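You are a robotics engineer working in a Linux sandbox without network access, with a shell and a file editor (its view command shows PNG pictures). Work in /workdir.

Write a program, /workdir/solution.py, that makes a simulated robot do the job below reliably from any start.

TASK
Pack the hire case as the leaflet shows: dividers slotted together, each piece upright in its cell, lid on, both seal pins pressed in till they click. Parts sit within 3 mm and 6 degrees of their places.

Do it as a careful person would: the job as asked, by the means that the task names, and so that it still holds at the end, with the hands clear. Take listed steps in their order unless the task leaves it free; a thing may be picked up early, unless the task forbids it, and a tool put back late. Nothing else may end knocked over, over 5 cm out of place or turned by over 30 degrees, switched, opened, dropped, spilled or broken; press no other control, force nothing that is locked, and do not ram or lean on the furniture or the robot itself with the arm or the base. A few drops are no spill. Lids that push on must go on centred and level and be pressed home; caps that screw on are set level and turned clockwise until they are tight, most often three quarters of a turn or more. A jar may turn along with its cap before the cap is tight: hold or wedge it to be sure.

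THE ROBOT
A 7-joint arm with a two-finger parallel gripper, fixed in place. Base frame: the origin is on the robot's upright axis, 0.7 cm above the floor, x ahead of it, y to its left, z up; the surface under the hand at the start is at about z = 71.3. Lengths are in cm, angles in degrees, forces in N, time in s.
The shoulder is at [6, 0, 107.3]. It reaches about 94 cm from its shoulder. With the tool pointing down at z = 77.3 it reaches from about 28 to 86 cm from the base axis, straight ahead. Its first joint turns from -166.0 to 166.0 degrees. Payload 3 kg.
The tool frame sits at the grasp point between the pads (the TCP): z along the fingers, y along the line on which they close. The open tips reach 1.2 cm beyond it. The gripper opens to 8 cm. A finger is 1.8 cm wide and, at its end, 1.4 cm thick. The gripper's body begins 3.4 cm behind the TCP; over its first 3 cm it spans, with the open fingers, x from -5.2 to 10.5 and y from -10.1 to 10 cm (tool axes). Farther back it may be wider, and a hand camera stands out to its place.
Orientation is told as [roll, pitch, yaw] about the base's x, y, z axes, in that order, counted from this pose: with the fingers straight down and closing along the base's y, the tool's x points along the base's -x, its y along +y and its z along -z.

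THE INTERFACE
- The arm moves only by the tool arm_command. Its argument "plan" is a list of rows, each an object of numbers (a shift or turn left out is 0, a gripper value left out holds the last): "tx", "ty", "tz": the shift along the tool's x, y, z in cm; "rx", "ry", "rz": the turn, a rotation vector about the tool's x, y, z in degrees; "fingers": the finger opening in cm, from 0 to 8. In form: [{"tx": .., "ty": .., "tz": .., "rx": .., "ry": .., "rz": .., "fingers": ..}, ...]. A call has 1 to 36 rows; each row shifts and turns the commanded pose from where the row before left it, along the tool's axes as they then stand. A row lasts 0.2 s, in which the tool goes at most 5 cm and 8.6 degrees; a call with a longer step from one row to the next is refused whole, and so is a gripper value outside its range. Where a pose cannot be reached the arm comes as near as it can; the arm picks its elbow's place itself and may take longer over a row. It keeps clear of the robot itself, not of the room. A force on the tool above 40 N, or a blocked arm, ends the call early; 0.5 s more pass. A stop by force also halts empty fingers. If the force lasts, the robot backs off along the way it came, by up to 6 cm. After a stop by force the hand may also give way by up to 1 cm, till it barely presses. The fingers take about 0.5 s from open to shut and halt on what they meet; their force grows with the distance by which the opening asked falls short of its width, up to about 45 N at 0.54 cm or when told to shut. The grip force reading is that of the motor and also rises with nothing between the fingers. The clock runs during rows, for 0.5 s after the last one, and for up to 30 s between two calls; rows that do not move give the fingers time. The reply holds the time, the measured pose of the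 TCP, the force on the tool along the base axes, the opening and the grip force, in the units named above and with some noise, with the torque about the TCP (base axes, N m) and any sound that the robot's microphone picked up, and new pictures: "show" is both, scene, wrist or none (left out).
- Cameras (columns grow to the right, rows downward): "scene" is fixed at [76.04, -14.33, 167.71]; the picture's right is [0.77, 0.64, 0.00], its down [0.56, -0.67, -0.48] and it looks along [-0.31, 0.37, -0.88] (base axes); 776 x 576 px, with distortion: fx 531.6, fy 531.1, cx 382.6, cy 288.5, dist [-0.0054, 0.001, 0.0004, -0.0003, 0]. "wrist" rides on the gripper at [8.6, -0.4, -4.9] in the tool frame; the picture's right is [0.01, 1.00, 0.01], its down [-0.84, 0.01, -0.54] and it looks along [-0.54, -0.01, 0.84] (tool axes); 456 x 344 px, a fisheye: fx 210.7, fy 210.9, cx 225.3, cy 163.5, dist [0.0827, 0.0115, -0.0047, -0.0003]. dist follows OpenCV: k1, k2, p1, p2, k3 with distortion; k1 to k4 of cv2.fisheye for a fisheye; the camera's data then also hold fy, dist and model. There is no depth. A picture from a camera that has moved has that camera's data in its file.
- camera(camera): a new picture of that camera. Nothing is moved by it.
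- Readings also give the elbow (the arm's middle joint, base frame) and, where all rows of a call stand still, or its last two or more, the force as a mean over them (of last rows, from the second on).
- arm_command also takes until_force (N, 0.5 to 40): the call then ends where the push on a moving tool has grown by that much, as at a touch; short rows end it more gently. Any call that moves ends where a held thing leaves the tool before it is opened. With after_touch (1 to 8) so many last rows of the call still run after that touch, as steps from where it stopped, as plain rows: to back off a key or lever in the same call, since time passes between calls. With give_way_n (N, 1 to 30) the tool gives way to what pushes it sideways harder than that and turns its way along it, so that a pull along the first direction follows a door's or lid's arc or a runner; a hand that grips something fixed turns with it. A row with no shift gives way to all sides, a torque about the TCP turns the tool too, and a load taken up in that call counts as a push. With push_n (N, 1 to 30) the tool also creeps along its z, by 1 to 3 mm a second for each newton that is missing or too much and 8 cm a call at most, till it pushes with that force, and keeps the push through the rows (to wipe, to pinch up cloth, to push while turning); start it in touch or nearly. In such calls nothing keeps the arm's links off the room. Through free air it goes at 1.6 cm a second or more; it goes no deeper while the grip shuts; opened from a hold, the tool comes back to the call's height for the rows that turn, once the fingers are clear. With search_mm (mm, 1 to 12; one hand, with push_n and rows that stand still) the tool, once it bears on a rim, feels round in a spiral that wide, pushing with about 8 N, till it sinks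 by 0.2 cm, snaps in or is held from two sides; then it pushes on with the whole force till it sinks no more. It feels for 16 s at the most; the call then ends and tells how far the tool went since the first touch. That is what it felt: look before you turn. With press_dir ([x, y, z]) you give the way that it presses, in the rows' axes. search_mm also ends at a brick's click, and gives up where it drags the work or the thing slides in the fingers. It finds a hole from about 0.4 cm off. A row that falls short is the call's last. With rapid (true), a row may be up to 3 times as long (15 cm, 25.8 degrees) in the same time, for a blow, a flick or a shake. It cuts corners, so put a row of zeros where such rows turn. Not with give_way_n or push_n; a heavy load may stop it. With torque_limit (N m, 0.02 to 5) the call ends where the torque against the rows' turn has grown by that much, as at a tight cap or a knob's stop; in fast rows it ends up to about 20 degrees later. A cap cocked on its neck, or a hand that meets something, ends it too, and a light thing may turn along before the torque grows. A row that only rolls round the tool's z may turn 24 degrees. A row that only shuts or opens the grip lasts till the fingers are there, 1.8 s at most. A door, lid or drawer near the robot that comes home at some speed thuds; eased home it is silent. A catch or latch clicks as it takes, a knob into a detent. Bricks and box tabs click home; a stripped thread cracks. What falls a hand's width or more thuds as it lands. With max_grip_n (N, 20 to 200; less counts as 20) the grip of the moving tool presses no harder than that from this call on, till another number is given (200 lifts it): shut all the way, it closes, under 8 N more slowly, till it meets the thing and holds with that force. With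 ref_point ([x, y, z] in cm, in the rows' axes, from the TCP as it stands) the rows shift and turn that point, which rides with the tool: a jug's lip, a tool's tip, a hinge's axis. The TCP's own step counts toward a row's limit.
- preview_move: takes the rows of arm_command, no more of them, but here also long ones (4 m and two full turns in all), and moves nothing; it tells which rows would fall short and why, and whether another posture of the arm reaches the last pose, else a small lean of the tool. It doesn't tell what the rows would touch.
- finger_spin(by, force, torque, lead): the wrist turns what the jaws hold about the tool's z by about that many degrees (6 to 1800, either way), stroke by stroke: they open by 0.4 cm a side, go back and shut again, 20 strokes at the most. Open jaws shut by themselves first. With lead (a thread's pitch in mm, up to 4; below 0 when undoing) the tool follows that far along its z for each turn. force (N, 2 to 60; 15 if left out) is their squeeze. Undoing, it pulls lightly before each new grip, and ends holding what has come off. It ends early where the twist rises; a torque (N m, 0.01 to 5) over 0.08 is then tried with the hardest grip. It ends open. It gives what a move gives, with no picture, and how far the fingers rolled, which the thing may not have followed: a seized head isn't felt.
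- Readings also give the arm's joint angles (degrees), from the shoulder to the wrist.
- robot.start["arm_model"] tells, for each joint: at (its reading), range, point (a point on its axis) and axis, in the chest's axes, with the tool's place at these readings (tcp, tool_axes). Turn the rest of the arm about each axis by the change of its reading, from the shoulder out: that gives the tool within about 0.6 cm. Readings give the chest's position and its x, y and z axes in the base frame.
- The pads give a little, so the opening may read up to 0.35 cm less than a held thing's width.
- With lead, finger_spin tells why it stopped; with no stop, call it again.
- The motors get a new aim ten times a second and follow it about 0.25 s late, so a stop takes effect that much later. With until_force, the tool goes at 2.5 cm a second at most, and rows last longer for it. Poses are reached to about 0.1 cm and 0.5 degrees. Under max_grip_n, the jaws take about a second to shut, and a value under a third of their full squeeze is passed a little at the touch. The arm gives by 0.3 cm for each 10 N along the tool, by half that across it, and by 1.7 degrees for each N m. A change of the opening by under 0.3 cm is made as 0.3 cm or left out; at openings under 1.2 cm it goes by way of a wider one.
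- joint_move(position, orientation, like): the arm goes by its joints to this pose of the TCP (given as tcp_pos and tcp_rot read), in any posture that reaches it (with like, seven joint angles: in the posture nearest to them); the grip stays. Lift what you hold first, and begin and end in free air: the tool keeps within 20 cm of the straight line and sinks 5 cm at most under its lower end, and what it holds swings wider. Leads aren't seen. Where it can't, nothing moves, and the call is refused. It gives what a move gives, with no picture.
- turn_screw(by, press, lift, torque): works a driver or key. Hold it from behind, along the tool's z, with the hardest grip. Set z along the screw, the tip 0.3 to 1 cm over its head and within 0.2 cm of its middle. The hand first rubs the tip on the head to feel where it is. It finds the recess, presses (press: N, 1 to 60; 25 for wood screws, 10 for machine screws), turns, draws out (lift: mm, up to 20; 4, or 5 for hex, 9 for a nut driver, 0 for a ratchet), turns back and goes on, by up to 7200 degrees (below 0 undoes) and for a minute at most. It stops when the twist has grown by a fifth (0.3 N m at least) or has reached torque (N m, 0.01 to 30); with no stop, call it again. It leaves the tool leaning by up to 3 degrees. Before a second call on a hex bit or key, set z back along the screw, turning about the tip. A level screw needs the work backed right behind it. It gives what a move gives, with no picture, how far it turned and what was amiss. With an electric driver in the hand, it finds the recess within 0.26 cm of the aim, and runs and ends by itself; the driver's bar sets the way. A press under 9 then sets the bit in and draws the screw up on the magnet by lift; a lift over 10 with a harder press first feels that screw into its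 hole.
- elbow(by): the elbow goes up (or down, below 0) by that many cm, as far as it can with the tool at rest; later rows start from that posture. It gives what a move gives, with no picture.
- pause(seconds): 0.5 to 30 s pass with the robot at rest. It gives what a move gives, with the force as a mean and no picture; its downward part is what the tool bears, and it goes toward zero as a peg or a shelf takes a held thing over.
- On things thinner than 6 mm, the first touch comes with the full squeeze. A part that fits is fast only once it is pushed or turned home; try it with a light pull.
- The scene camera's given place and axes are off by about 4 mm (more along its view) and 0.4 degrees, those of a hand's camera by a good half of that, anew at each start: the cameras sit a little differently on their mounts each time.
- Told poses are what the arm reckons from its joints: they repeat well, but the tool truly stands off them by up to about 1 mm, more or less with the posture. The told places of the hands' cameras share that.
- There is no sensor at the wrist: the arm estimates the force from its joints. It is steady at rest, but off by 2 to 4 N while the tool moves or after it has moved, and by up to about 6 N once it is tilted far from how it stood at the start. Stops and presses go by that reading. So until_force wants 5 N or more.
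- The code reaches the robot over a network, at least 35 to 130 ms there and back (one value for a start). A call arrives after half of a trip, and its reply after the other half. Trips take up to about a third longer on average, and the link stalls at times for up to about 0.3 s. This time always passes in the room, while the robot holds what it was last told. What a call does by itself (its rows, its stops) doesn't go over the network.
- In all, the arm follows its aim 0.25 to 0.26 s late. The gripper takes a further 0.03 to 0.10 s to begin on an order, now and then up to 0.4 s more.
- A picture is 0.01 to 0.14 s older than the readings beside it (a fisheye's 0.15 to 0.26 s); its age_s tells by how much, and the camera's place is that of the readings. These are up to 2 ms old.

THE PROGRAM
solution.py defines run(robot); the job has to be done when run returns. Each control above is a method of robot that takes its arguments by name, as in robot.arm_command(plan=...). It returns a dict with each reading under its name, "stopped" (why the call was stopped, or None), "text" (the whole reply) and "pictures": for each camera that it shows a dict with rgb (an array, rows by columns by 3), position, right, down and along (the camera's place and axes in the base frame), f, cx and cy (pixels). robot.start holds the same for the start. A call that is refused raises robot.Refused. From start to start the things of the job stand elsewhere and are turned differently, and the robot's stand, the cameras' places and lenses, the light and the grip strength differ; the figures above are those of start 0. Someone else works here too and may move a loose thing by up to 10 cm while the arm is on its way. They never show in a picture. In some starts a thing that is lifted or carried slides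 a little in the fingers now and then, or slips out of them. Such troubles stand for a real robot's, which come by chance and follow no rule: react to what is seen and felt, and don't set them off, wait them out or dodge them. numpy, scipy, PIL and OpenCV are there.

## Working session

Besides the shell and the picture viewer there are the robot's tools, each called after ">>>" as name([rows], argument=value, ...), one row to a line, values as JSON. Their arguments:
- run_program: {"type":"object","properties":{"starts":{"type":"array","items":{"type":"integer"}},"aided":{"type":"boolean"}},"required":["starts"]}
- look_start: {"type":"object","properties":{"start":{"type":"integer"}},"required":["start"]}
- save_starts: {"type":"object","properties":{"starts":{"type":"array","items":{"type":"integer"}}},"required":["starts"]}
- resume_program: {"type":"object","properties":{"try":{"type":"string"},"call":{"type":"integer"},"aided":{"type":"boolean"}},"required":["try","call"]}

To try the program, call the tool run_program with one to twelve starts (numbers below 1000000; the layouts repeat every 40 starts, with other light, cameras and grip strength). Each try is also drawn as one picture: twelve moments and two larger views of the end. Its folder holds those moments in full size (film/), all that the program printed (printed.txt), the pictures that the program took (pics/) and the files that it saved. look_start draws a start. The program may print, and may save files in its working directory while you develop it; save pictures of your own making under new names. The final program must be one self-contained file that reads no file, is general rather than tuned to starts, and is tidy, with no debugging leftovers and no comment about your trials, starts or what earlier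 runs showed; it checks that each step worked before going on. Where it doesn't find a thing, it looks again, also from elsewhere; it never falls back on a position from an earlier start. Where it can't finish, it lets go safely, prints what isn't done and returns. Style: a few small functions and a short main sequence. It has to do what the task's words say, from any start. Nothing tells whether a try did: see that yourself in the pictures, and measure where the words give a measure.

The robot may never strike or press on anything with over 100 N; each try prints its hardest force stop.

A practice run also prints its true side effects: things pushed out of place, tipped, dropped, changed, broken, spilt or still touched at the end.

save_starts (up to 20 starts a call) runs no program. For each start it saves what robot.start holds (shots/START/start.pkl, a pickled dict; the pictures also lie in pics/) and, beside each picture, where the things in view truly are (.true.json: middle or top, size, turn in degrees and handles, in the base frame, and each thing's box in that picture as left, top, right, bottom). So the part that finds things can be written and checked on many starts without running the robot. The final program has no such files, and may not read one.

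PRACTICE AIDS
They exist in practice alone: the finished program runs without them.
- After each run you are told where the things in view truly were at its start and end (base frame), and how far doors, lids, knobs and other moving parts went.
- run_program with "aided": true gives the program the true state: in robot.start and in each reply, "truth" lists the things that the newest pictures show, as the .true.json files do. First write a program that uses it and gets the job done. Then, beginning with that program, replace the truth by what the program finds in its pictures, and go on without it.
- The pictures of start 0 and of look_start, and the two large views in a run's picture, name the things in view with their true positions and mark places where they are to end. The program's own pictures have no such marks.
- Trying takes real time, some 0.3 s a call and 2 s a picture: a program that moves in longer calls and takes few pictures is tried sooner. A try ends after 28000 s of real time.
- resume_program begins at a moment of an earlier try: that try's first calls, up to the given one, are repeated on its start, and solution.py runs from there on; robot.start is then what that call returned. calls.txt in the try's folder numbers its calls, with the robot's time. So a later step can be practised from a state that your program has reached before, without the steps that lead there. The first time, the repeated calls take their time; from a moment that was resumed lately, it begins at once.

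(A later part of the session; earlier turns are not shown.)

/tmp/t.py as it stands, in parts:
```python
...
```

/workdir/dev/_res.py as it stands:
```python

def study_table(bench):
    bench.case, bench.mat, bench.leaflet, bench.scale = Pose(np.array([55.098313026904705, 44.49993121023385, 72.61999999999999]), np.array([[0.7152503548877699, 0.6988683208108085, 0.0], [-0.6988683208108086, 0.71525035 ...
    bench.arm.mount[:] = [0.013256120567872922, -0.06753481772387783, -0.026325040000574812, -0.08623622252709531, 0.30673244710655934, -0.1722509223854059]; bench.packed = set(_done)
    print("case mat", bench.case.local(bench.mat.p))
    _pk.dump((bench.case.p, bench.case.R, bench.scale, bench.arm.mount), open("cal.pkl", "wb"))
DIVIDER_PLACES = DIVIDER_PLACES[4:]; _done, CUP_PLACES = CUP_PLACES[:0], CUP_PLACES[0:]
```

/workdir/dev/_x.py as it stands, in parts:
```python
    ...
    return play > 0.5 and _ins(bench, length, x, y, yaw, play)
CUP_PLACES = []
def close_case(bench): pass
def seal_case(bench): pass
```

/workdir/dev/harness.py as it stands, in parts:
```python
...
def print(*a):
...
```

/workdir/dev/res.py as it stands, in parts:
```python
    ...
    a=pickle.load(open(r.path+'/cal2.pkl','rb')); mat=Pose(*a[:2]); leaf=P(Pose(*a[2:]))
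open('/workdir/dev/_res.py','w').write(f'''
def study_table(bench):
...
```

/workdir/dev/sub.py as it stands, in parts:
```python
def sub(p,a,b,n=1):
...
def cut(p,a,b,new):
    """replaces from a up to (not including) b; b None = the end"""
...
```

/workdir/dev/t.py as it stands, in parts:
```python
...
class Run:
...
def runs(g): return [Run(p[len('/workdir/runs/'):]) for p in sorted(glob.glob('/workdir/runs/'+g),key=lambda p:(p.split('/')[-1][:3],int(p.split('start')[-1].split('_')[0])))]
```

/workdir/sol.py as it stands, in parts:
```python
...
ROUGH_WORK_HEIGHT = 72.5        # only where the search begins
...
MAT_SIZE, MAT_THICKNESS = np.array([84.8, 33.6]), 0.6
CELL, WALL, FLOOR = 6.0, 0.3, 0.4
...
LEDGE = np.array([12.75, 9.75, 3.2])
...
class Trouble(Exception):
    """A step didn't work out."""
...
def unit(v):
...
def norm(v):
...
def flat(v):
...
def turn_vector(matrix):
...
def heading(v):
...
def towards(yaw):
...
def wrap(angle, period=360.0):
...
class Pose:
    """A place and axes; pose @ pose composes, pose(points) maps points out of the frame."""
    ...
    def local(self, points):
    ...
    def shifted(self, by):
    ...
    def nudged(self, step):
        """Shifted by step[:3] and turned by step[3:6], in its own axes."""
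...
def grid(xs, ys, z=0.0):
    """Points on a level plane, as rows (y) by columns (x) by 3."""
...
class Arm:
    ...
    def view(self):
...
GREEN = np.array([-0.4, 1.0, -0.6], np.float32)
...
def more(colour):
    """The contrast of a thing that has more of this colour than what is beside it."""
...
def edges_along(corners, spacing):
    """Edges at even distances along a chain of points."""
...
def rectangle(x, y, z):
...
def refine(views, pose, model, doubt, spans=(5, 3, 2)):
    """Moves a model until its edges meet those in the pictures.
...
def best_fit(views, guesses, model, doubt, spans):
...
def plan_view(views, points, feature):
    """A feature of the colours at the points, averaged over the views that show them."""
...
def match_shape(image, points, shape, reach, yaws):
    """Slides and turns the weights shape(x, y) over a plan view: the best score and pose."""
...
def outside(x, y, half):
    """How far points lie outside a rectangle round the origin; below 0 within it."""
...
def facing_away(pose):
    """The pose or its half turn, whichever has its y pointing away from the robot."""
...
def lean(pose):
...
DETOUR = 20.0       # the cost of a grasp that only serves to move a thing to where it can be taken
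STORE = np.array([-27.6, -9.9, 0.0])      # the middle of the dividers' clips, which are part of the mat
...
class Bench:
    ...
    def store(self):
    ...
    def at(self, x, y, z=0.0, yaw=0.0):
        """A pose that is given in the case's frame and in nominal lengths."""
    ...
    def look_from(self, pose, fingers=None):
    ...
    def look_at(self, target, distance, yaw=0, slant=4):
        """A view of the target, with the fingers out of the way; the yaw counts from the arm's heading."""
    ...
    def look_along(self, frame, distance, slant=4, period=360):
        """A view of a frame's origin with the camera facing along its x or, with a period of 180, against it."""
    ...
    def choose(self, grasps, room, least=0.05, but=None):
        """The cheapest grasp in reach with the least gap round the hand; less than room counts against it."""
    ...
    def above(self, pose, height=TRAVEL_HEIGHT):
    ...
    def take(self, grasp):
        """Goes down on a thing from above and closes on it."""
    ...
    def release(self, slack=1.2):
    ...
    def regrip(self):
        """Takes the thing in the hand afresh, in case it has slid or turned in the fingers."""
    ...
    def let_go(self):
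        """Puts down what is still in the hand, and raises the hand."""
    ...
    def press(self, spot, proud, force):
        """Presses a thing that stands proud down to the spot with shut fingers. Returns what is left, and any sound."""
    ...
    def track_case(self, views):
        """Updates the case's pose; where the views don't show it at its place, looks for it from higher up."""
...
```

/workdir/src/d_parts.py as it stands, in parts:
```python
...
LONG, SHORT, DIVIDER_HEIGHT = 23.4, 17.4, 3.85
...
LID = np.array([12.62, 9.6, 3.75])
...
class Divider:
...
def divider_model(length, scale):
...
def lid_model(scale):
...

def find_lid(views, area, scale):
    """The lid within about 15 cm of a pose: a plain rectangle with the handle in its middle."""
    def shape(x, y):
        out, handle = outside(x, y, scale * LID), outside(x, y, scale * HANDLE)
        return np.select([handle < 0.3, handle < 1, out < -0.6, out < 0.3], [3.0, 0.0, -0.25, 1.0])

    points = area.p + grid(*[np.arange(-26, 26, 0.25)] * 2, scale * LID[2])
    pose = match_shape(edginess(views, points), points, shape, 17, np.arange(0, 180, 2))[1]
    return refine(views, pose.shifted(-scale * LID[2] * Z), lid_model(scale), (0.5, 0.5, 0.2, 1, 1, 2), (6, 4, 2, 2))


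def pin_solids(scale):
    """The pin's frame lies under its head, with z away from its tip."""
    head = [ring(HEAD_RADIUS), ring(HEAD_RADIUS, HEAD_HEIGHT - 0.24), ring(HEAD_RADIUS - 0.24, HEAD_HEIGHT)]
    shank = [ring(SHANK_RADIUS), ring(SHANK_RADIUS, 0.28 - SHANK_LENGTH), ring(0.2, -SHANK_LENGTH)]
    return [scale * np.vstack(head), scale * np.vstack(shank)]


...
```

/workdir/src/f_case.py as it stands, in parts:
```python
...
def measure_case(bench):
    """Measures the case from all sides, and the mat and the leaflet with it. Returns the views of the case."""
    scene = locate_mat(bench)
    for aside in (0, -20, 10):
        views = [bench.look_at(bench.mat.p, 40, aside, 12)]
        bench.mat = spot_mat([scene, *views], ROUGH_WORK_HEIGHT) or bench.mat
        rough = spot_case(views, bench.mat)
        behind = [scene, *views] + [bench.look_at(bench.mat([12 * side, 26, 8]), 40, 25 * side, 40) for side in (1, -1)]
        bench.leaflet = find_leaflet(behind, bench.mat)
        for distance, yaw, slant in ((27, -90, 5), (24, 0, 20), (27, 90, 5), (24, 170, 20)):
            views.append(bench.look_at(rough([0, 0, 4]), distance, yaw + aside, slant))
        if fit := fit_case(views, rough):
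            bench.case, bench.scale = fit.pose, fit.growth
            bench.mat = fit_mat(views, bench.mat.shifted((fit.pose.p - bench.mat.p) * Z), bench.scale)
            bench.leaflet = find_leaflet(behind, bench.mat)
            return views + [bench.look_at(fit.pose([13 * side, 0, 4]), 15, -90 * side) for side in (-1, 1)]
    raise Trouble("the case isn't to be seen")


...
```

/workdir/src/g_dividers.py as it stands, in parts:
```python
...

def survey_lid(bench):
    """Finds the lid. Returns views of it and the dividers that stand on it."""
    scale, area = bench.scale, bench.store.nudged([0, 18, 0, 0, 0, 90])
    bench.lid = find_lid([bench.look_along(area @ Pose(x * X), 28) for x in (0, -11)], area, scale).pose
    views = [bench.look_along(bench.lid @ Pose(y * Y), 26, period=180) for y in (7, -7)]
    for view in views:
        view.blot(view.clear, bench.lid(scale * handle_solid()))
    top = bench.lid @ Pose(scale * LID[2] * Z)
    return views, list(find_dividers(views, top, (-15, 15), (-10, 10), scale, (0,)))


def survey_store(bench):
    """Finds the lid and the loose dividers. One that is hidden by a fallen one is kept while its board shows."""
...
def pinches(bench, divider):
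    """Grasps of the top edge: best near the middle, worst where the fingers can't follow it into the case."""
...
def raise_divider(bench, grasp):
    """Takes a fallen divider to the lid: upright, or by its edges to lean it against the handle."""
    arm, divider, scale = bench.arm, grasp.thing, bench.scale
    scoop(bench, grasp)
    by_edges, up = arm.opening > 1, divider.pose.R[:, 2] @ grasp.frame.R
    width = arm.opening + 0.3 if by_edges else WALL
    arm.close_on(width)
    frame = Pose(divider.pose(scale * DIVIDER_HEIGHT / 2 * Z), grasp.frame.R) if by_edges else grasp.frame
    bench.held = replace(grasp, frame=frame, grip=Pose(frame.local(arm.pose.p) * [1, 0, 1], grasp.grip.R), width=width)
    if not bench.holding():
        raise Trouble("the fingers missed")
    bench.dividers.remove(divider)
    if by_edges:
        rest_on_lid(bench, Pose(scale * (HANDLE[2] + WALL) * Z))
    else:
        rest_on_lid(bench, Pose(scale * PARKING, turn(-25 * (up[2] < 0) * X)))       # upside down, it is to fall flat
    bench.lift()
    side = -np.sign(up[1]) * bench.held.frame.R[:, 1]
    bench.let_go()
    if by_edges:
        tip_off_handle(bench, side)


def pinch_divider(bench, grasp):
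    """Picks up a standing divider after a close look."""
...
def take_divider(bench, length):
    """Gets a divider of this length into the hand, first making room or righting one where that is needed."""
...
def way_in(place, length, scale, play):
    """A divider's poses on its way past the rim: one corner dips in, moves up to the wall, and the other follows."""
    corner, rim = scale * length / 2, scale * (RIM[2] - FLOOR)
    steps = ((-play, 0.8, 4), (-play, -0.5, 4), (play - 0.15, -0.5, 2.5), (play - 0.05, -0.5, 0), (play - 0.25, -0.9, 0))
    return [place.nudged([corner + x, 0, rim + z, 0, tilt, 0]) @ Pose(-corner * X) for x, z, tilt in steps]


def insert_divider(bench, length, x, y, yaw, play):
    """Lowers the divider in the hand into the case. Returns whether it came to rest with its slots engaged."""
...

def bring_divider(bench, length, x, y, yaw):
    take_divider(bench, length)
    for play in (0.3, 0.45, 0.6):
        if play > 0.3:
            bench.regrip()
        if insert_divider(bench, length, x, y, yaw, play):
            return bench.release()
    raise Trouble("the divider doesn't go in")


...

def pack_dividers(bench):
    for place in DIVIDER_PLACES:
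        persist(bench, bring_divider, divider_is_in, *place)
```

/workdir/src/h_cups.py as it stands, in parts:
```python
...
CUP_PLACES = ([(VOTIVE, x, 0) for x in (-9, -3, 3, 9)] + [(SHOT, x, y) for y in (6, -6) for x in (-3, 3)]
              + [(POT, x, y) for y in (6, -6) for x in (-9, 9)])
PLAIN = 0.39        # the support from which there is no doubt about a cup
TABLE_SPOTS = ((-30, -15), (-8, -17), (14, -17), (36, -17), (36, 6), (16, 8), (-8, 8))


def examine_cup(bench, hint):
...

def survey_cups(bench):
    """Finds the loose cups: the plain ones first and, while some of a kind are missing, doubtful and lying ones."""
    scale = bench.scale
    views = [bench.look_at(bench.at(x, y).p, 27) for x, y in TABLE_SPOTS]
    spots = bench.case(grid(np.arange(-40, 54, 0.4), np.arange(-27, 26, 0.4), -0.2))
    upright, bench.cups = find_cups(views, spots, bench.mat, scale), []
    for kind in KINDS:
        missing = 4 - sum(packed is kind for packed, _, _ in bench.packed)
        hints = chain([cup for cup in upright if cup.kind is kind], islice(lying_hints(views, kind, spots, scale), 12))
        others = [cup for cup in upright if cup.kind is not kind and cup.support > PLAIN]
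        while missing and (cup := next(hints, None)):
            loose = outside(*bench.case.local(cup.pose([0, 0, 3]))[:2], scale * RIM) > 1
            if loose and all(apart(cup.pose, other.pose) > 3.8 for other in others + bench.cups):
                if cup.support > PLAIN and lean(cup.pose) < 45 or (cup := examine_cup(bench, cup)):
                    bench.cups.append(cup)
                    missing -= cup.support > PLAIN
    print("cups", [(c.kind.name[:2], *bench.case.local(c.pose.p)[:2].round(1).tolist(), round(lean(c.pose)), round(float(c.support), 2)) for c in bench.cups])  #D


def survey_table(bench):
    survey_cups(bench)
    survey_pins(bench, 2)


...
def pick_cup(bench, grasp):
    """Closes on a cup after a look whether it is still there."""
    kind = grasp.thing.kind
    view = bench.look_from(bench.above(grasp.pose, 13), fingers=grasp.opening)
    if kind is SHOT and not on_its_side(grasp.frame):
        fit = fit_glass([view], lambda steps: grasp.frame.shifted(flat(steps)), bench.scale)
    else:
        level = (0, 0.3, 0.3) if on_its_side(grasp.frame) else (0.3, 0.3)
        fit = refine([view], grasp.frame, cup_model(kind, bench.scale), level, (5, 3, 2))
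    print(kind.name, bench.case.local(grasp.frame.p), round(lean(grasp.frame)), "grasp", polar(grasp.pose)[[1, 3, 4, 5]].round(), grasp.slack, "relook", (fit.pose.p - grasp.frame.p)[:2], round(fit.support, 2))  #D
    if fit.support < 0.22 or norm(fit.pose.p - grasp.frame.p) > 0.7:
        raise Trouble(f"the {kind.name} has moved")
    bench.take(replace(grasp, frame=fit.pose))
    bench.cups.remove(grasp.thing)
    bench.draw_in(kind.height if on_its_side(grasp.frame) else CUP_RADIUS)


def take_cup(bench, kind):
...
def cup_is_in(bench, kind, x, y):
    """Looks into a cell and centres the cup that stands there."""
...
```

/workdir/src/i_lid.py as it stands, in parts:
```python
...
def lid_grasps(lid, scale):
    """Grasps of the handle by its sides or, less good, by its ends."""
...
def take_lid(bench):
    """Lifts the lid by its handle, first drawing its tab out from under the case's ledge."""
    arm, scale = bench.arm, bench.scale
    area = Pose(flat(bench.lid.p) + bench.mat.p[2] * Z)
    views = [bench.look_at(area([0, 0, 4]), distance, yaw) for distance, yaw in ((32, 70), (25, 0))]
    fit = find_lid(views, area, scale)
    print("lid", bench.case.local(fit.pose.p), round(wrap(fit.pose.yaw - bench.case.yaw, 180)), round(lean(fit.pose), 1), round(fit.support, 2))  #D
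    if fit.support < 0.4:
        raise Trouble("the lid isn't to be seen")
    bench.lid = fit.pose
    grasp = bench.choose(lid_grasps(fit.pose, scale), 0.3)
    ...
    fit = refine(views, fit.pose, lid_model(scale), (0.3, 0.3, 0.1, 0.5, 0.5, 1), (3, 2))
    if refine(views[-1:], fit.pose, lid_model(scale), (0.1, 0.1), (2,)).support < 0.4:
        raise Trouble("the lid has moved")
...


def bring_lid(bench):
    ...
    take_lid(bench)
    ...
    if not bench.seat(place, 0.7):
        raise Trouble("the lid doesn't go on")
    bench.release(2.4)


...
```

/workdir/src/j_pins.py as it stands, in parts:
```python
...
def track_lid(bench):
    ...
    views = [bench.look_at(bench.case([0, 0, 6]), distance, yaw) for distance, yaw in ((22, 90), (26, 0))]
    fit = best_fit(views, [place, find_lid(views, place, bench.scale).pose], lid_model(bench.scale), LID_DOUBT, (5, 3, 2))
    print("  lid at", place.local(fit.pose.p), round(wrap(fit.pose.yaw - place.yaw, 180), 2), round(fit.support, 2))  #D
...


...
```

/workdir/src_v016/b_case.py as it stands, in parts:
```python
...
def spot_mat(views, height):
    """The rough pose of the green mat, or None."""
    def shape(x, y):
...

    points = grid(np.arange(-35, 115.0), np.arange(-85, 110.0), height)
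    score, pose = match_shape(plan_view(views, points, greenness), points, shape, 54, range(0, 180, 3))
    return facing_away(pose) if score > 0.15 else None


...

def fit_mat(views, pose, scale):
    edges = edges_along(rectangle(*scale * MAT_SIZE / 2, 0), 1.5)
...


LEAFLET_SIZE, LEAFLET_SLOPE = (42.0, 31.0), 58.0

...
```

View /tmp/a.png

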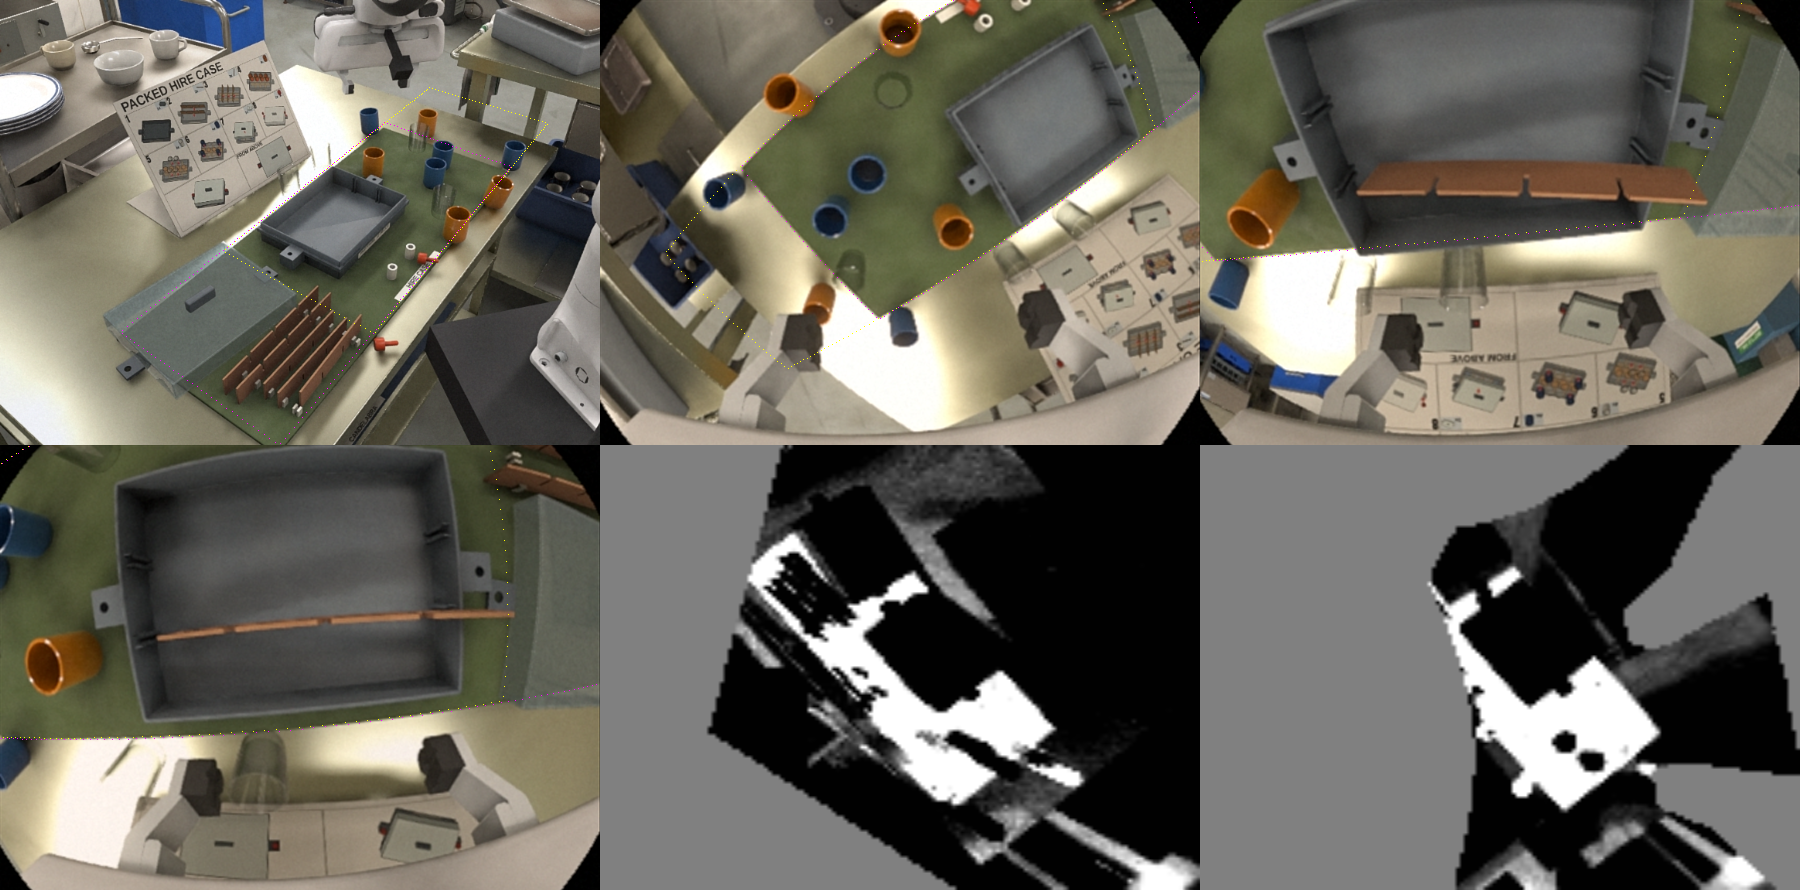

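```bash
cd /workdir && cat > /tmp/q.py <<'E'
exec(open('/workdir/dev/td.py').read())
points = grid(np.arange(-35, 115.0), np.arange(-85, 110.0), 72.5)
def old(x, y):
    out = outside(x, y, MAT_SIZE / 2)
    return np.where(out < 0, 0.3 + 0.7 * (out > -5), -1.0 * (out < 6))
def new(x, y):
    out = outside(x, y, MAT_SIZE / 2)
    return np.where(out < 0, 1.0, -1.0 * (out < 6))
seen=set(); R=[]
for p in sorted(glob.glob('/workdir/runs/0[1-3]*')):
    if not os.path.exists(p+'/cal.pkl'): continue
    r=Run(p[14:])
    if r.k in seen or 1 not in r.files['scene'] or 2 not in r.files['wrist']: continue
    seen.add(r.k); r.mount[:]=0
    sc=r.view(1,'scene'); v=r.view(2); row=[]
    for V in ([sc],[sc,v]):
        g=plan_view(V,points,greenness)
        for im,sh in ((g,old),(g.clip(0),new),(g.clip(0),old)):
            s,pose=match_shape(im,points,sh,54,range(0,180,3)); row+=[s,norm(r.case.local(pose.p)[:2]-[-2.45,-4.3]),abs(wrap(pose.yaw-r.case.yaw,180))]
    R.append(row)
    if max(row[1::3])>4: print(r.k,np.round(row,2))
R=np.array(R); print(len(R)); print(R.min(0).round(2)); print(np.median(R,0).round(2)); print(R.max(0).round(2))
E
timeout 550 python3 /tmp/q.py
```

```text
1 [ 0.45  2.12  1.58  0.27  2.12  1.58  0.22  2.12  1.58  0.42  0.77  1.58  0.23  6.61 10.42  0.18  0.77  1.58]
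5 [ 0.37  0.92  1.25  0.25  1.1   1.75  0.2   1.1   1.75  0.4   0.92  1.25  0.21 22.52 19.75  0.16  0.92  1.75]
8 [ 0.35  6.97 11.42  0.28  4.9   0.58  0.22  3.24  0.58  0.33  1.81  2.42  0.24  1.4   0.58  0.19  1.91  0.58]
18 [0.39 1.74 1.48 0.26 1.74 1.48 0.21 2.04 1.48 0.42 1.33 1.48 0.23 4.15 7.52 0.18 1.7  1.52]
46 [ 0.4  10.37  0.26  0.29  1.2   0.26  0.24  1.67  0.26  0.44  0.85  0.26  0.27  0.85  0.26  0.22  0.85  0.26]
49 [0.38 0.51 0.83 0.22 0.51 0.83 0.19 0.51 0.83 0.38 0.51 0.83 0.19 4.11 8.17 0.15 0.58 0.83]
51 [0.42 7.96 1.18 0.28 9.37 1.82 0.22 1.13 1.82 0.42 2.96 1.18 0.27 7.91 1.82 0.19 0.94 1.82]
60 [ 0.41  1.2   0.16  0.24  1.2   0.16  0.21  1.2   0.16  0.41  1.2   3.16  0.21 10.02 21.16  0.17  1.8   0.16]
65 [ 0.31 14.67  3.2   0.26  5.87  9.2   0.17  3.65  3.2   0.29 15.98  3.2   0.24 14.17  3.2   0.15 14.64  3.2 ]
59 [ 0.39  1.25  0.63  0.25 18.95 24.63  0.21  1.25  0.63  0.4   1.25  0.63  0.22 17.02 24.63  0.17  0.49  0.63]
66 [0.43 2.58 1.84 0.28 2.62 1.16 0.22 1.79 1.16 0.41 2.62 1.84 0.23 6.79 1.16 0.18 2.62 1.16]
76 [ 0.42  0.37  0.66  0.23 14.    2.34  0.19  0.37  2.34  0.42  0.37  0.66  0.19  1.19  2.34  0.16  0.67  0.66]
78 [ 0.36  0.91  1.5   0.26  0.91  1.5   0.22  0.91  1.5   0.36  1.35  1.5   0.22 15.2   1.5   0.17  1.77  1.5 ]
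111 [ 0.33  2.39  0.23  0.21 19.06 24.23  0.17  1.78  0.23  0.34  0.98  0.23  0.17  8.63 15.23  0.14  0.98  0.23]
42 [ 0.33 25.06  1.09  0.26  2.3   1.09  0.22  2.3   1.09  0.34 23.66  1.09  0.26  2.16  1.91  0.21  2.3   1.09]
73
[0.31 0.26 0.01 0.21 0.07 0.01 0.17 0.37 0.01 0.29 0.08 0.01 0.17 0.13 0.01 0.14 0.07 0.01]
[0.45 1.2  0.73 0.28 1.48 1.09 0.23 1.17 0.73 0.45 0.96 0.73 0.25 1.19 1.16 0.19 0.88 0.73]
[ 0.56 25.06 11.42  0.38 19.06 24.63  0.28  3.65  3.2   0.56 23.66  3.2   0.35 22.52 24.63  0.26 14.64  3.2 ]
```

```bash
cd /workdir && sed -n '/^\[25[0-9]\]/,/^\[33[0-9]\]/p' runs/038_start79/out.txt | cut -c1-170; echo; sed -n '/^\[9[0-9]\]/,/^\[19[0-9]\]/p' runs/038_start41/out.txt | grep -v "scoop\|pin \[" | cut -c1-170; echo;  sed -n '/^\[33[0-9]\]/,/^\[37[0-9]\]/p' runs/038_start113/out.txt | cut -c1-220
```

```text
[254]   down [-0.07  0.07  0.  ] [-0.1  -0.    0.01] 4.23
[257]   seen [-0.1  -0.02] 0.99 0.96
[259] shot glass [32.75 14.95 -0.6 ] 0 grasp [75. 45.  0. -0.] 2.6 relook [0.14 0.25] 0.37
[263]   drawn in [ 0.15 -5.    0.6 ]
[269]   down [0.04 0.13 3.17] [0.27 0.24 0.06] 4.26
[269] TROUBLE the shot glass doesn't go into its cell
[273]   down [-0.01 -0.02 -0.03] [-0.12 -0.07  0.  ] 4.23
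[277]   seen [ 0.03 -0.44] 0.51 0.37
[284] cups [('sa', 29.6, 3.8, 0, 0.86), ('sa', 21.7, -11.3, 0, 0.84), ('sa', 31.5, -1.8, 0, 0.83), ('sa', 20.8, -22.0, 12, 0.78), ('sh', 33.1, 8.7, 0, 0.68), ('sh', 11.6,
[287] pin [-13.58 -17.68   0.99] 94 90 0.99
[290] pin [  4.79 -18.76   1.03] -89 90 1.0
[292] shot glass [ 11.62 -21.65  -0.19] 13 grasp [ 33.  50.   3. -12.] 2.6 relook [ 0.05 -0.  ] 0.58
[296]   drawn in [-1.08  2.97  0.6 ]
[304]   down [ 0.07 -0.09 -0.08] [-0.13 -0.5  -0.04] 4.28
[307]   seen [-0.06 -0.  ] 0.98 0.77
[309] shot glass [33.    8.75  0.  ] 0 grasp [70. 32.  0. -0.] 2.6 relook [0.08 0.06] 0.7
[318]   down [0.04 0.01 0.  ] [-0.1  -0.17 -0.13] 4.48
[321]   track [0.15 0.24 0.  ] 0.11 0.95
[321]   seen [-0.    0.03] 0.9 0.8
[323] shot glass [40.6  13.42 -0.3 ] 9 grasp [78. 20.  9. -5.] 2.6 relook [0.07 0.05] 0.65
[327]   drawn in [-4.7  -3.72  0.6 ]
[335]   down [ 0.07  0.1  -0.02] [ 0.01  0.13 -0.11] 4.17

[91]   seen [-0.07 -0.03 -0.06] [-0.   -0.26  0.16] 0.95
[98] store [-27.71   2.57  -0.13] [(23.4, -27.7, -11.7, 0.0), (17.4, -29.4, -13.9, 0.0), (17.4, -29.4, -16.4, 0.0), (17.4, -28.5, -18.9, 0.0)] 4
[101] divider 23.4 grasp [8.12 0.   3.11] 1.6 relook [ 0.01 -0.06  0.  ] 0.94
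[116]   down [ 0.    0.07 -0.02] [ 0.    0.   -0.13] 0.29
[120]   seen [-0.09  0.01 -0.05] [-0.   -0.28 -0.06] 0.95
[127] store [-27.77   2.65  -0.14] [(17.4, -29.5, -13.8, 0.0), (17.4, -29.5, -16.3, 0.0), (17.4, -28.6, -18.8, 0.0)] 3
[130] divider 17.4 grasp [0.   0.   3.11] 1.0 relook [ 0.06 -0.02  0.  ] 1.0
[138] TROUBLE a part is caught
[141]   seen [-0.04  0.08  0.9 ] [0.   1.79 0.09] 0.09
[148] cups [('vo', 20.7, -22.2, 8, 0.73), ('vo', 28.6, -21.6, 10, 0.73), ('vo', 15.9, 10.8, 0, 0.67), ('vo', 41.7, 12.0, 0, 0.6), ('sa', 31.9, -1.1, 0, 0.84), ('sa', 6.7,
[167] store [-27.77   2.65  -0.1 ] [(17.4, -29.5, -16.3, 0.0), (17.4, -28.6, -18.9, 0.0), (17.4, -29.5, -13.8, 0.0)] 3
[170] divider 17.4 grasp [0.   0.   3.11] 0.75 relook [ 0.04 -0.06  0.  ] 1.0
[185]   down [ 0.04 -0.12 -0.01] [ 0.2  -0.1  -0.19] 0.29
[189]   track [-0.01 -0.18  0.  ] -0.03 0.98
[189]   seen [ 0.05  0.09 -0.05] [ 0.   -0.08 -0.04] 1.0
[196] store [-27.78   2.74  -0.15] [(17.4, -28.5, -18.8, 0.0), (17.4, -29.5, -13.7, 0.0)] 2

[331]   down [-0.06 -0.01  0.  ] [-0.1   0.    0.01] 4.03
[334]   seen [0.01 0.06] 1.0 0.79
[336] sauce pot [42.11 13.03 -0.6 ] 0 grasp [76. 41.  0. -0.] 2.6 relook [-0.05 -0.01] 0.73
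[339] TROUBLE the fingers missed
[343]   seen [-0.04  0.51] 0.25 0.43
[350] cups [('sa', 38.4, -6.0, 17, 0.69), ('sa', 33.8, 17.8, 0, 0.62), ('sa', 42.0, -15.3, 0, 0.6), ('sa', 42.4, 1.9, 0, 0.57)]
[353] pin [ 6.55 -0.92  0.96] 51 90 0.35
[355] pin [ 7.93 -0.97  0.96] 166 90 0.35
[357] pin [7.17 1.3  0.96] -26 90 0.32
[359] pin [8.61 0.2  0.96] 72 90 0.31
[362] pin [ -9.35 -13.34   0.96] 42 90 0.93
[364] pin [ -5.57 -25.09   0.36] -171 90 0.81
[366] sauce pot [ 42.05 -15.26  -0.6 ] 0 grasp [53. 41.  0. -0.] 2.6 relook [0.01 0.01] 0.86
[370]   drawn in [-7.07  0.23  0.6 ]
```

```bash
cd /workdir && cat > /tmp/q.py <<'E'
exec(open('/workdir/dev/td.py').read())
points = grid(np.arange(-35, 115.0), np.arange(-85, 110.0), 72.5)
def old(x, y):
    out = outside(x, y, MAT_SIZE / 2)
    return np.where(out < 0, 0.3 + 0.7 * (out > -5), -1.0 * (out < 6))
seen=set(); R=[]
for p in sorted(glob.glob('/workdir/runs/0[1-3]*'))[::-1]:
    if not os.path.exists(p+'/cal.pkl'): continue
    r=Run(p[14:])
    if r.k in seen or 1 not in r.files['scene'] or not all(i in r.files['wrist'] for i in range(2,9)): continue
    seen.add(r.k); m=r.mount.copy(); r.mount[:]=0
    sc=r.view(1,'scene'); v=r.view(2); row=[]
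    for V in ([sc],[sc,v]):
        g=plan_view(V,points,greenness)
        for c in (0,-.3):
            s,pose=match_shape(g.clip(c),points,old,54,range(0,180,3)); row+=[s,norm(r.case.local(pose.p)[:2]-[-2.45,-4.3])]
            if V==[sc] and c==0: spot=facing_away(pose)
    r.mount[:]=m; V=[r.view(i) for i in (2,5,6,7,8)]
    spot=spot.shifted((r.case.p-spot.p)*Z); edges = edges_along(rectangle(*r.scale * MAT_SIZE / 2, 0), 1.5)
    for dx in (0,spot.local(r.case.p)[0],15,-15):
        f=refine(V, spot@Pose(dx*X), lambda *_: [(edges, more(GREEN))], (4, 2, 0, 0, 0, 3), (30, 15, 6, 3)); row+=[f.support,norm(r.case.local(f.pose.p)[:2]-[-2.45,-4.3])]
    R.append(row)
    if max(row[1:8:2])>3.5 or max(row[9],row[11])>.6 or max(row[12]*(row[13]>1),row[14]*(row[15]>1))>row[10]: print(r.k,np.round(row,2))
R=np.array(R); print(len(R)); print(R.min(0).round(2)); print(np.median(R,0).round(2)); print(R.max(0).round(2))
E
timeout 570 python3 /tmp/q.py
```

```text
65 [ 0.17  3.65  0.2  15.07  0.15 14.64  0.19 14.17  0.37  0.26  0.38  0.26  0.35 15.67  0.26 17.22]
67 [ 0.27  1.05  0.35  1.05  0.22  0.88  0.3   0.88  0.38  0.1   0.38  0.1   0.38 18.64  0.31 12.08]
16 [ 0.27  1.85  0.35  1.85  0.2   0.98  0.29  0.98  0.29  0.6   0.29  0.6   0.19 14.03  0.2  13.28]
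24 [ 0.22  0.79  0.29  0.79  0.22  0.35  0.28  0.35  0.3   0.67  0.3   0.67  0.23 23.28  0.19  7.16]
73
[0.17 0.37 0.2  0.37 0.14 0.07 0.19 0.07 0.23 0.04 0.23 0.04 0.18 0.35 0.16 5.96]
[ 0.23  1.17  0.29  1.17  0.19  0.89  0.27  0.86  0.37  0.35  0.37  0.35  0.3  14.29  0.25 14.26]
[ 0.28  3.65  0.36 15.07  0.26 14.64  0.35 14.17  0.63  0.67  0.63  0.67  0.53 23.28  0.45 20.24]
```

```bash
cd /workdir && cat > /tmp/e.py <<'E'
exec(open('/workdir/dev/sub.py').read())
# mat
sub('b_case.py','''    """The rough pose of the green mat, or None."""''','''    """The rough pose of the mat, or None. Only what is green counts, since things cover much of it."""''')
sub('b_case.py','match_shape(plan_view(views, points, greenness), points, shape, 54','match_shape(plan_view(views, points, greenness).clip(0), points, shape, 54')
sub('b_case.py','if score > 0.15 else None','if score > 0.09 else None')
cut('b_case.py','def fit_mat','LEAFLET_SIZE','''def fit_mat(views, rough, case, scale):
    """The mat's pose by its edges, starting from a rough one and from one that has the case halfway along it."""
    edges = edges_along(rectangle(*scale * MAT_SIZE / 2, 0), 1.5)
    guesses = [rough @ Pose(rough.local(case.p) * axes) for axes in (X + Z, Z)]
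    return best_fit(views, guesses, lambda *_: [(edges, more(GREEN))], (4, 2, 0, 0, 0, 3), (30, 15, 6, 3)).pose


''')
sub('f_case.py','''        bench.mat = spot_mat([scene, *views], ROUGH_WORK_HEIGHT) or bench.mat
''','')
sub('f_case.py','fit_mat(views, bench.mat.shifted((fit.pose.p - bench.mat.p) * Z), bench.scale)','fit_mat(views, bench.mat, bench.case, bench.scale)')
sub('f_case.py','''for side in (-1, 1)]
    raise Trouble("the case''','''for side in (-1, 1)]
        bench.mat = spot_mat([scene, *views], ROUGH_WORK_HEIGHT) or bench.mat
    raise Trouble("the case''')
# dividers
sub('g_dividers.py','((-play, 0.8, 4), (-play, -0.5, 4), (play - 0.15, -0.5, 2.5), (play - 0.05, -0.5, 0), (play - 0.25, -0.9, 0))','((-play, 0.8, 6), (-play, -0.9, 6), (play - 0.2, -0.9, 4.5), (play - 0.07, -1.2, 0), (play - 0.25, -1.5, 0))')
cut('g_dividers.py','def bring_divider','def pack_dividers','''def stow_divider(bench, *place):
    for play in (0.3, 0.45, 0.6):
        if play > 0.3:
            bench.regrip()
        if insert_divider(bench, *place, play):
            return bench.release()
    raise Trouble("the divider doesn't go in")


def bring_divider(bench, length, x, y, yaw):
    take_divider(bench, length)
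    stow_divider(bench, length, x, y, yaw)


def divider_is_in(bench, length, x, y, yaw):
    """Looks at a divider's place. One that stands proud is pressed down or, where that won't do, put in afresh."""
    model, pressed = divider_model(length, bench.scale), 0
    for _ in range(6):
        top = bench.at(x, y, FLOOR + DIVIDER_HEIGHT, yaw)
        views = [bench.look_along(top.nudged([0, 0, 0, 0, 0, 90]), 19, slant, 180) for slant in (3, 32)]
        bench.track_case(views)
        place = bench.at(x, y, FLOOR, yaw)
        guesses = [place.nudged([0, 0, z, 0, side * heading([length / 2, z]), 0]) for z in (0, 0.5, 1, 1.7) for side in (0, 1, -1)]
        fit = best_fit(views, guesses[2:], model, (0.2, 0.2, 0.5, 0, 3, 1), (5, 3, 2))
        print("  seen", place.local(fit.pose.p), turn_vector(place.R.T @ fit.pose.R), round(fit.support, 2))  #D
        if fit.support < 0.6:
            return False
        proud, along = max((place.local(fit.pose(along * X))[2], along) for along in (CELL, -CELL))
        if proud < 0.2:
            return True
        if proud < 2.2 and pressed < 2:
            bench.press(top.nudged([along * (lean(fit.pose) > 1.5), 0, 0, 0, 0, 0]), proud, 15)
            pressed += 1
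        else:
            bench.dividers.append(Divider(length, fit.pose))
            pinch_divider(bench, bench.choose([grasp for grasp in pinches(bench, bench.dividers[-1]) if grasp.cost < DETOUR], 0.6))
            stow_divider(bench, length, x, y, yaw)
            pressed = 0
    raise Trouble("the divider doesn't go home")


''')
# lid
cut('d_parts.py','''    return refine(views, pose.shifted(-scale * LID[2] * Z), lid_model''','def pin_solids','''    pose, model, doubt = pose.shifted(-scale * LID[2] * Z), lid_model(scale), np.array([0.5, 0.5, 0.2, 1, 1, 2])
    level = refine(views, pose, model, doubt, (6, 4, 2, 2))
    if level.support > 0.6:
        return level
    propped = [pose.nudged([0, 0, z, *towards(yaw)[:2] * z * [6, 4], 0]) for z in (0.7, 1.5) for yaw in range(0, 360, 90)]
    return best_fit(views, [level.pose] + propped, model, doubt, (6, 4, 2, 2))


''')
sub('d_parts.py','''a plain rectangle with the handle in its middle."""''','''a plain rectangle with the handle in its middle, maybe propped on something."""''')
sub('i_lid.py','''    bench.take(replace(grasp, frame=fit.pose))
    for step in (0.8 * Z, 3 * unit(flat(fit.pose.p - bench.case.p)), 4 * Z):
''','''    bench.take(replace(grasp, frame=fit.pose))
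    away = 3 * unit(flat(fit.pose.p - bench.case.p)) * (bench.case.local(fit.pose.p)[2] < 1)
    bench.lid = bench.held.frame = fit.pose.shifted(away)
    for step in (0.8 * Z, away + 0.2 * Z, 4 * Z):
''')
sub('i_lid.py','''    area = Pose(flat(bench.lid.p) + bench.mat.p[2] * Z)
''','''    area = Pose(bench.lid.p)
''')
sub('i_lid.py','''        raise Trouble("the lid doesn't go on")
''','''        bench.let_go()
        for cup in CUP_PLACES:
            cup_is_in(bench, *cup)
        raise Trouble("the lid doesn't go on")
''')
# cups
sub('h_cups.py','''(16, 8), (-8, 8))
''','''(16, 8), (-8, 8))
OUTER_SPOTS = ((8, 17), (30, 19), (48, 18), (48, 0), (47, -19), (24, -7))
''')
cut('h_cups.py','def survey_cups','    spots = bench.case','''def collect_cups(bench, views):
    """Lists the loose cups: the plain ones and, while some are missing, doubtful and lying ones. Returns whether all are there."""
    scale, complete = bench.scale, True
''')
sub('h_cups.py','''                    missing -= cup.support > PLAIN
''','''                    missing -= cup.support > PLAIN
        complete &= not missing
''')
sub('h_cups.py','''def survey_table''','''def survey_cups(bench):
    views = []
    for spots in (TABLE_SPOTS, OUTER_SPOTS):
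        views += [bench.look_at(bench.at(x, y).p, 27) for x, y in spots]
        if collect_cups(bench, views):
            break


def survey_table''')
sub('h_cups.py','''for c in bench.cups])  #D
''','''for c in bench.cups])  #D
    return complete
''')
sub('h_cups.py','np.arange(-40, 54, 0.4), np.arange(-27, 26, 0.4)','np.arange(-40, 56, 0.4), np.arange(-27, 28, 0.4)')
E
python3 /tmp/e.py; dev/mk.sh dev/harness.py
cat > /tmp/q.py <<'E'
exec(open('/workdir/dev/td.py').read())
r=Run('038_start116'); s=r.scale
def show(n,f): print(n,r.case.local(f.pose.p).round(2),turn_vector(r.case.R.T@facing_away(f.pose).R).round(2),round(f.support,2))
for ids in ([468,469],[477,478],[484,485]):
    t=time.time(); f=find_lid([r.view(i) for i in ids],Pose(r.case([-28,2,0.])),s); show(ids,f); print(time.time()-t)
# supports in survey_lid
for r in runs('038*'):
    ids=[i for i in r.idx if 'survey_lid' in r.L[i][3]]; out=[]
    for k in range(0,min(len(ids),8),4):
        area=(r.case@Pose(np.array([-2.45,-4.3,0])+r.scale*STORE)).nudged([0,18,0,0,0,90]); f=find_lid([r.view(i) for i in ids[k:k+2]],area,r.scale); out.append((r.case.local(f.pose.p).round(2).tolist(),round(float(lean(f.pose)),1),round(float(f.support),2)))
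    print(r.k,out)
E
python3 /tmp/q.py
```

```text
[468, 469] [-27.26   2.37   1.61] [-0.94 -6.4   0.37] 0.84
0.8118782043457031
[477, 478] [-27.28   2.37   1.65] [-1.14 -6.45  0.41] 0.82
0.8213582038879395
[484, 485] [-27.23   2.37   1.59] [-0.71 -5.98  0.38] 0.85
0.8299777507781982
40 [([-27.72, 2.55, -0.16], 0.4, 0.78), ([-27.76, 4.25, -0.17], 0.3, 0.84)]
41 [([-27.66, 2.6, -0.14], 0.8, 0.75), ([-27.67, 2.62, -0.13], 0.9, 0.75)]
42 [([-32.85, 3.88, -0.0], 0.3, 0.86)]
44 [([-31.71, 8.19, -0.14], 0.3, 0.94), ([-31.74, 8.21, -0.13], 0.3, 0.9)]
47 [([-30.86, 3.56, -0.15], 0.7, 0.87), ([-30.81, 3.47, -0.13], 0.6, 0.87)]
79 [([-28.35, 2.57, -0.14], 0.4, 0.76), ([-28.37, 2.55, -0.18], 0.3, 0.8)]
90 [([-30.94, 2.33, -0.16], 0.1, 0.74), ([-30.91, 4.12, -0.16], 0.0, 0.81)]
99 [([-29.38, 2.74, -0.15], 0.4, 0.75), ([-29.43, 2.74, -0.13], 0.7, 0.7)]
111 [([-29.69, 2.7, -0.17], 0.4, 0.76), ([-29.68, 2.71, -0.16], 0.1, 0.74)]
113 [([-36.0, 7.45, -0.25], 1.8, 0.89), ([-36.0, 7.43, -0.25], 2.0, 0.86)]
115 [([-29.53, 2.78, -0.17], 0.3, 0.75), ([-29.54, 2.76, -0.18], 0.5, 0.74)]
116 [([-28.38, 2.55, -0.16], 0.4, 0.75), ([-28.39, 2.55, -0.12], 0.2, 0.71)]
```

```bash
cd /workdir && cat > /tmp/q.py <<'E'
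exec(open('/workdir/dev/td.py').read())
for g in ('036_start73','036_start59','036_start70','036_start75','030_start11','032_start51','038_start42'):
    r=Run(g)
    ids=[i for i in r.idx if 'survey_lid' in r.L[i][3]]; out=[]
    for k in range(0,min(len(ids),48),4):
        area=(r.case@Pose(np.array([-2.45,-4.3,0])+r.scale*STORE)).nudged([0,18,0,0,0,90]); f=find_lid([r.view(i) for i in ids[k:k+2]],area,r.scale); out.append((*r.case.local(f.pose.p)[:2].round().astype(int).tolist(),round(float(f.support),2))); r.cache.clear()
    print(r.k,out)
for r in runs('038*'):
    ids=[i for i in r.idx if 'bring_lid' in r.L[i][3]][:4]
    if ids: print(r.k,round(find_lid([r.view(i) for i in ids[:2]],Pose(r.case([0,0,3.2])),r.scale).support,2),end='; ')
E
python3 /tmp/q.py; grep -h "\] lid \[" runs/03*/out.txt | awk '{print $NF}' | sort -n | head -12 | tr '\n' ' '
```

```text
73 [(-36, 8, 0.94), (-36, 7, 0.89), (-36, 7, 0.88), (-36, 9, 0.85), (-35, 11, 0.87), (-14, 20, 0.28), (-35, 12, 0.79), (-35, 12, 0.77)]
59 [(-29, 3, 0.72), (-29, 3, 0.72), (-29, 3, 0.7), (-29, 3, 0.7), (-29, 3, 0.71), (-29, 3, 0.71), (-29, 3, 0.71), (-29, 3, 0.73)]
70 [(-36, 2, 0.78), (-36, 2, 0.83), (-36, 2, 0.8), (-36, 2, 0.82), (-36, 2, 0.8), (-36, 2, 0.83), (-36, 2, 0.77), (-36, 2, 0.82)]
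75 [(-30, 3, 0.8), (-30, 3, 0.81), (-30, 3, 0.83), (-30, 3, 0.8), (-30, 3, 0.79), (-30, 3, 0.76), (-30, 3, 0.8)]
11 [(-31, 2, 0.83), (-31, 2, 0.77), (-31, 2, 0.79), (-31, 2, 0.8), (-31, 2, 0.78), (-31, 2, 0.77)]
51 [(-31, 2, 0.72), (-31, 2, 0.72), (-31, 4, 0.77), (-31, 4, 0.8), (-31, 4, 0.78), (-31, 3, 0.79), (-31, 3, 0.78), (-31, 4, 0.8)]
42 [(-33, 4, 0.86)]
40 0.26; 41 0.36; 44 0.37; 47 0.32; 79 0.34; 90 0.23; 99 0.23; 111 0.34; 113 0.35; 115 0.36; 116 0.27; 0.38 0.39 0.39 0.45 0.67 0.72 0.73 0.75 0.75 0.75 0.76 0.77 
```

```bash
cd /workdir && cat > /tmp/e.py <<'E'
exec(open('/workdir/dev/sub.py').read())
cut('g_dividers.py','def survey_lid','    views = [bench.look_along(bench.lid @','''def locate_lid(bench):
    """Looks for the lid where it was last, behind the dividers and on the case. Returns the views that show it."""
    spots = [bench.store([x, y, 0]) for x, y in ((-2, 18), (-10, 26), (6, 8))] + [bench.at(0, 0, LEDGE[2]).p]
    for spot in ([bench.lid.p] if bench.lid else []) + spots:
        views = [bench.look_at(spot + 4 * Z, distance, yaw) for distance, yaw in ((32, 70), (26, 0))]
        fit = find_lid(views, spot, bench.scale)
        print("lid", bench.case.local(fit.pose.p), round(wrap(fit.pose.yaw - bench.case.yaw, 180)), round(lean(fit.pose), 1), round(fit.support, 2))  #D
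        if fit.support > 0.5:
            bench.lid = fit.pose
            return views
    raise Trouble("the lid isn't to be seen")


def survey_lid(bench):
    """Finds the lid. Returns views of it and the dividers that stand on it."""
    scale = bench.scale
    locate_lid(bench)
''')
cut('i_lid.py','    area = Pose(bench.lid.p)','    if refine(views[-1:]','''    views = locate_lid(bench)
    grasp = bench.choose(lid_grasps(bench.lid, scale), 0.3)
    views.append(bench.look_from(bench.above(grasp.pose, 15), fingers=8))
    fit = refine(views, bench.lid, lid_model(scale), (0.3, 0.3, 0.1, 0.5, 0.5, 1), (3, 2))
''')
sub('d_parts.py','def find_lid(views, area, scale):','def find_lid(views, spot, scale):')
sub('d_parts.py','The lid within about 15 cm of a pose','The lid within about 15 cm of a spot')
sub('d_parts.py','points = area.p + grid(*[np.arange(-26','points = spot + grid(*[np.arange(-26')
sub('j_pins.py','find_lid(views, place, bench.scale)','find_lid(views, place.p, bench.scale)')
E
python3 /tmp/e.py; python3 dev/res.py 038_start42 0 0; python3 - <<'E'
import re
s=open('/workdir/dev/_res.py').read()
s=s.replace('    bench.arm.mount[:]','    bench.mat = bench.case @ Pose(np.array([-2.45,-4.4,0])); survey_table(bench); survey_store(bench); print(divider_is_in(bench,*DIVIDER_PLACES[0])); del DIVIDER_PLACES[0]\n    bench.arm.mount[:]')
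s+='''
CUP_PLACES = []
def close_case(bench): pass
def seal_case(bench): pass
def pack_cups(bench):
    collect_cups(bench,[bench.look_at(bench.at(x, y).p, 27) for x, y in TABLE_SPOTS+OUTER_SPOTS])
'''
open('/workdir/dev/_res.py','w').write(s)
E
dev/mk.sh dev/_res.py dev/harness.py
```

```text
(no output)
```

>>> resume_program(try="038_start42", call=59, aided=true)

```text
start 42: the program ran to its end; ended at 413 s after 110 calls; force stops 0; side effects: none; picture: runs/039_start42/film.png
truly, at the start (base frame, cm): long divider middle [17.8, 44.6, 74.3], turned 130.0 degrees; long divider middle [19.8, 46.3, 74.3], turned 130.0 degrees; short divider middle [13.6, 38.6, 74.3], turned 133.0 degrees; short divider middle [13.9, 41.3, 74.3], turned 130.0 degrees; short divider middle [15.8, 43.0, 74.3], turned 130.0 degrees; shot glass middle [44.8, 7.0, 75.3], turned -14.0 degrees; shot glass middle [59.5, 35.4, 75.0], turned -49.0 degrees; shot glass middle [67.1, 26.5, 75.0], turned -80.0 degrees; shot glass middle [69.3, 2.4, 75.3], turned 77.0 degrees; votive glass middle [45.6, -5.7, 75.0], turned -16.0 degrees; votive glass middle [61.6, 16.2, 75.2], turned -75.0 degrees; votive glass middle [37.6, 7.3, 75.2], turned -137.0 degrees; votive glass middle [76.3, -2.7, 74.7], turned 136.0 degrees; sauce pot middle [58.1, -16.2, 74.6], turned 156.0 degrees; sauce pot middle [61.0, 0.0, 75.1], turned 82.0 degrees; sauce pot middle [80.1, 10.8, 74.9], turned -31.0 degrees
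truly, at the end (base frame, cm): long divider middle [21.8, 56.5, 78.1], turned 123.0 degrees; long divider middle [19.8, 46.3, 74.3], turned 130.0 degrees; short divider middle [13.6, 38.6, 74.3], turned 133.0 degrees; short divider middle [13.9, 41.3, 74.3], turned 130.0 degrees; short divider middle [15.8, 43.0, 74.3], turned 130.0 degrees; shot glass middle [44.8, 7.0, 75.3], turned -14.0 degrees; shot glass middle [59.5, 35.4, 75.0], turned -49.0 degrees; shot glass middle [67.1, 26.5, 75.0], turned -80.0 degrees; shot glass middle [69.3, 2.4, 75.3], turned 77.0 degrees; votive glass middle [45.6, -5.7, 75.0], turned -16.0 degrees; votive glass middle [61.6, 16.2, 75.2], turned -75.0 degrees; votive glass middle [37.6, 7.3, 75.2], turned -137.0 degrees; votive glass middle [76.3, -2.7, 74.7], turned 136.0 degrees; sauce pot middle [58.1, -16.2, 74.6], turned 156.0 degrees; sauce pot middle [61.0, 0.0, 75.1], turned 82.0 degrees; sauce pot middle [80.1, 10.8, 74.9], turned -31.0 degrees
cpu 11 calls 111 pics 28
```

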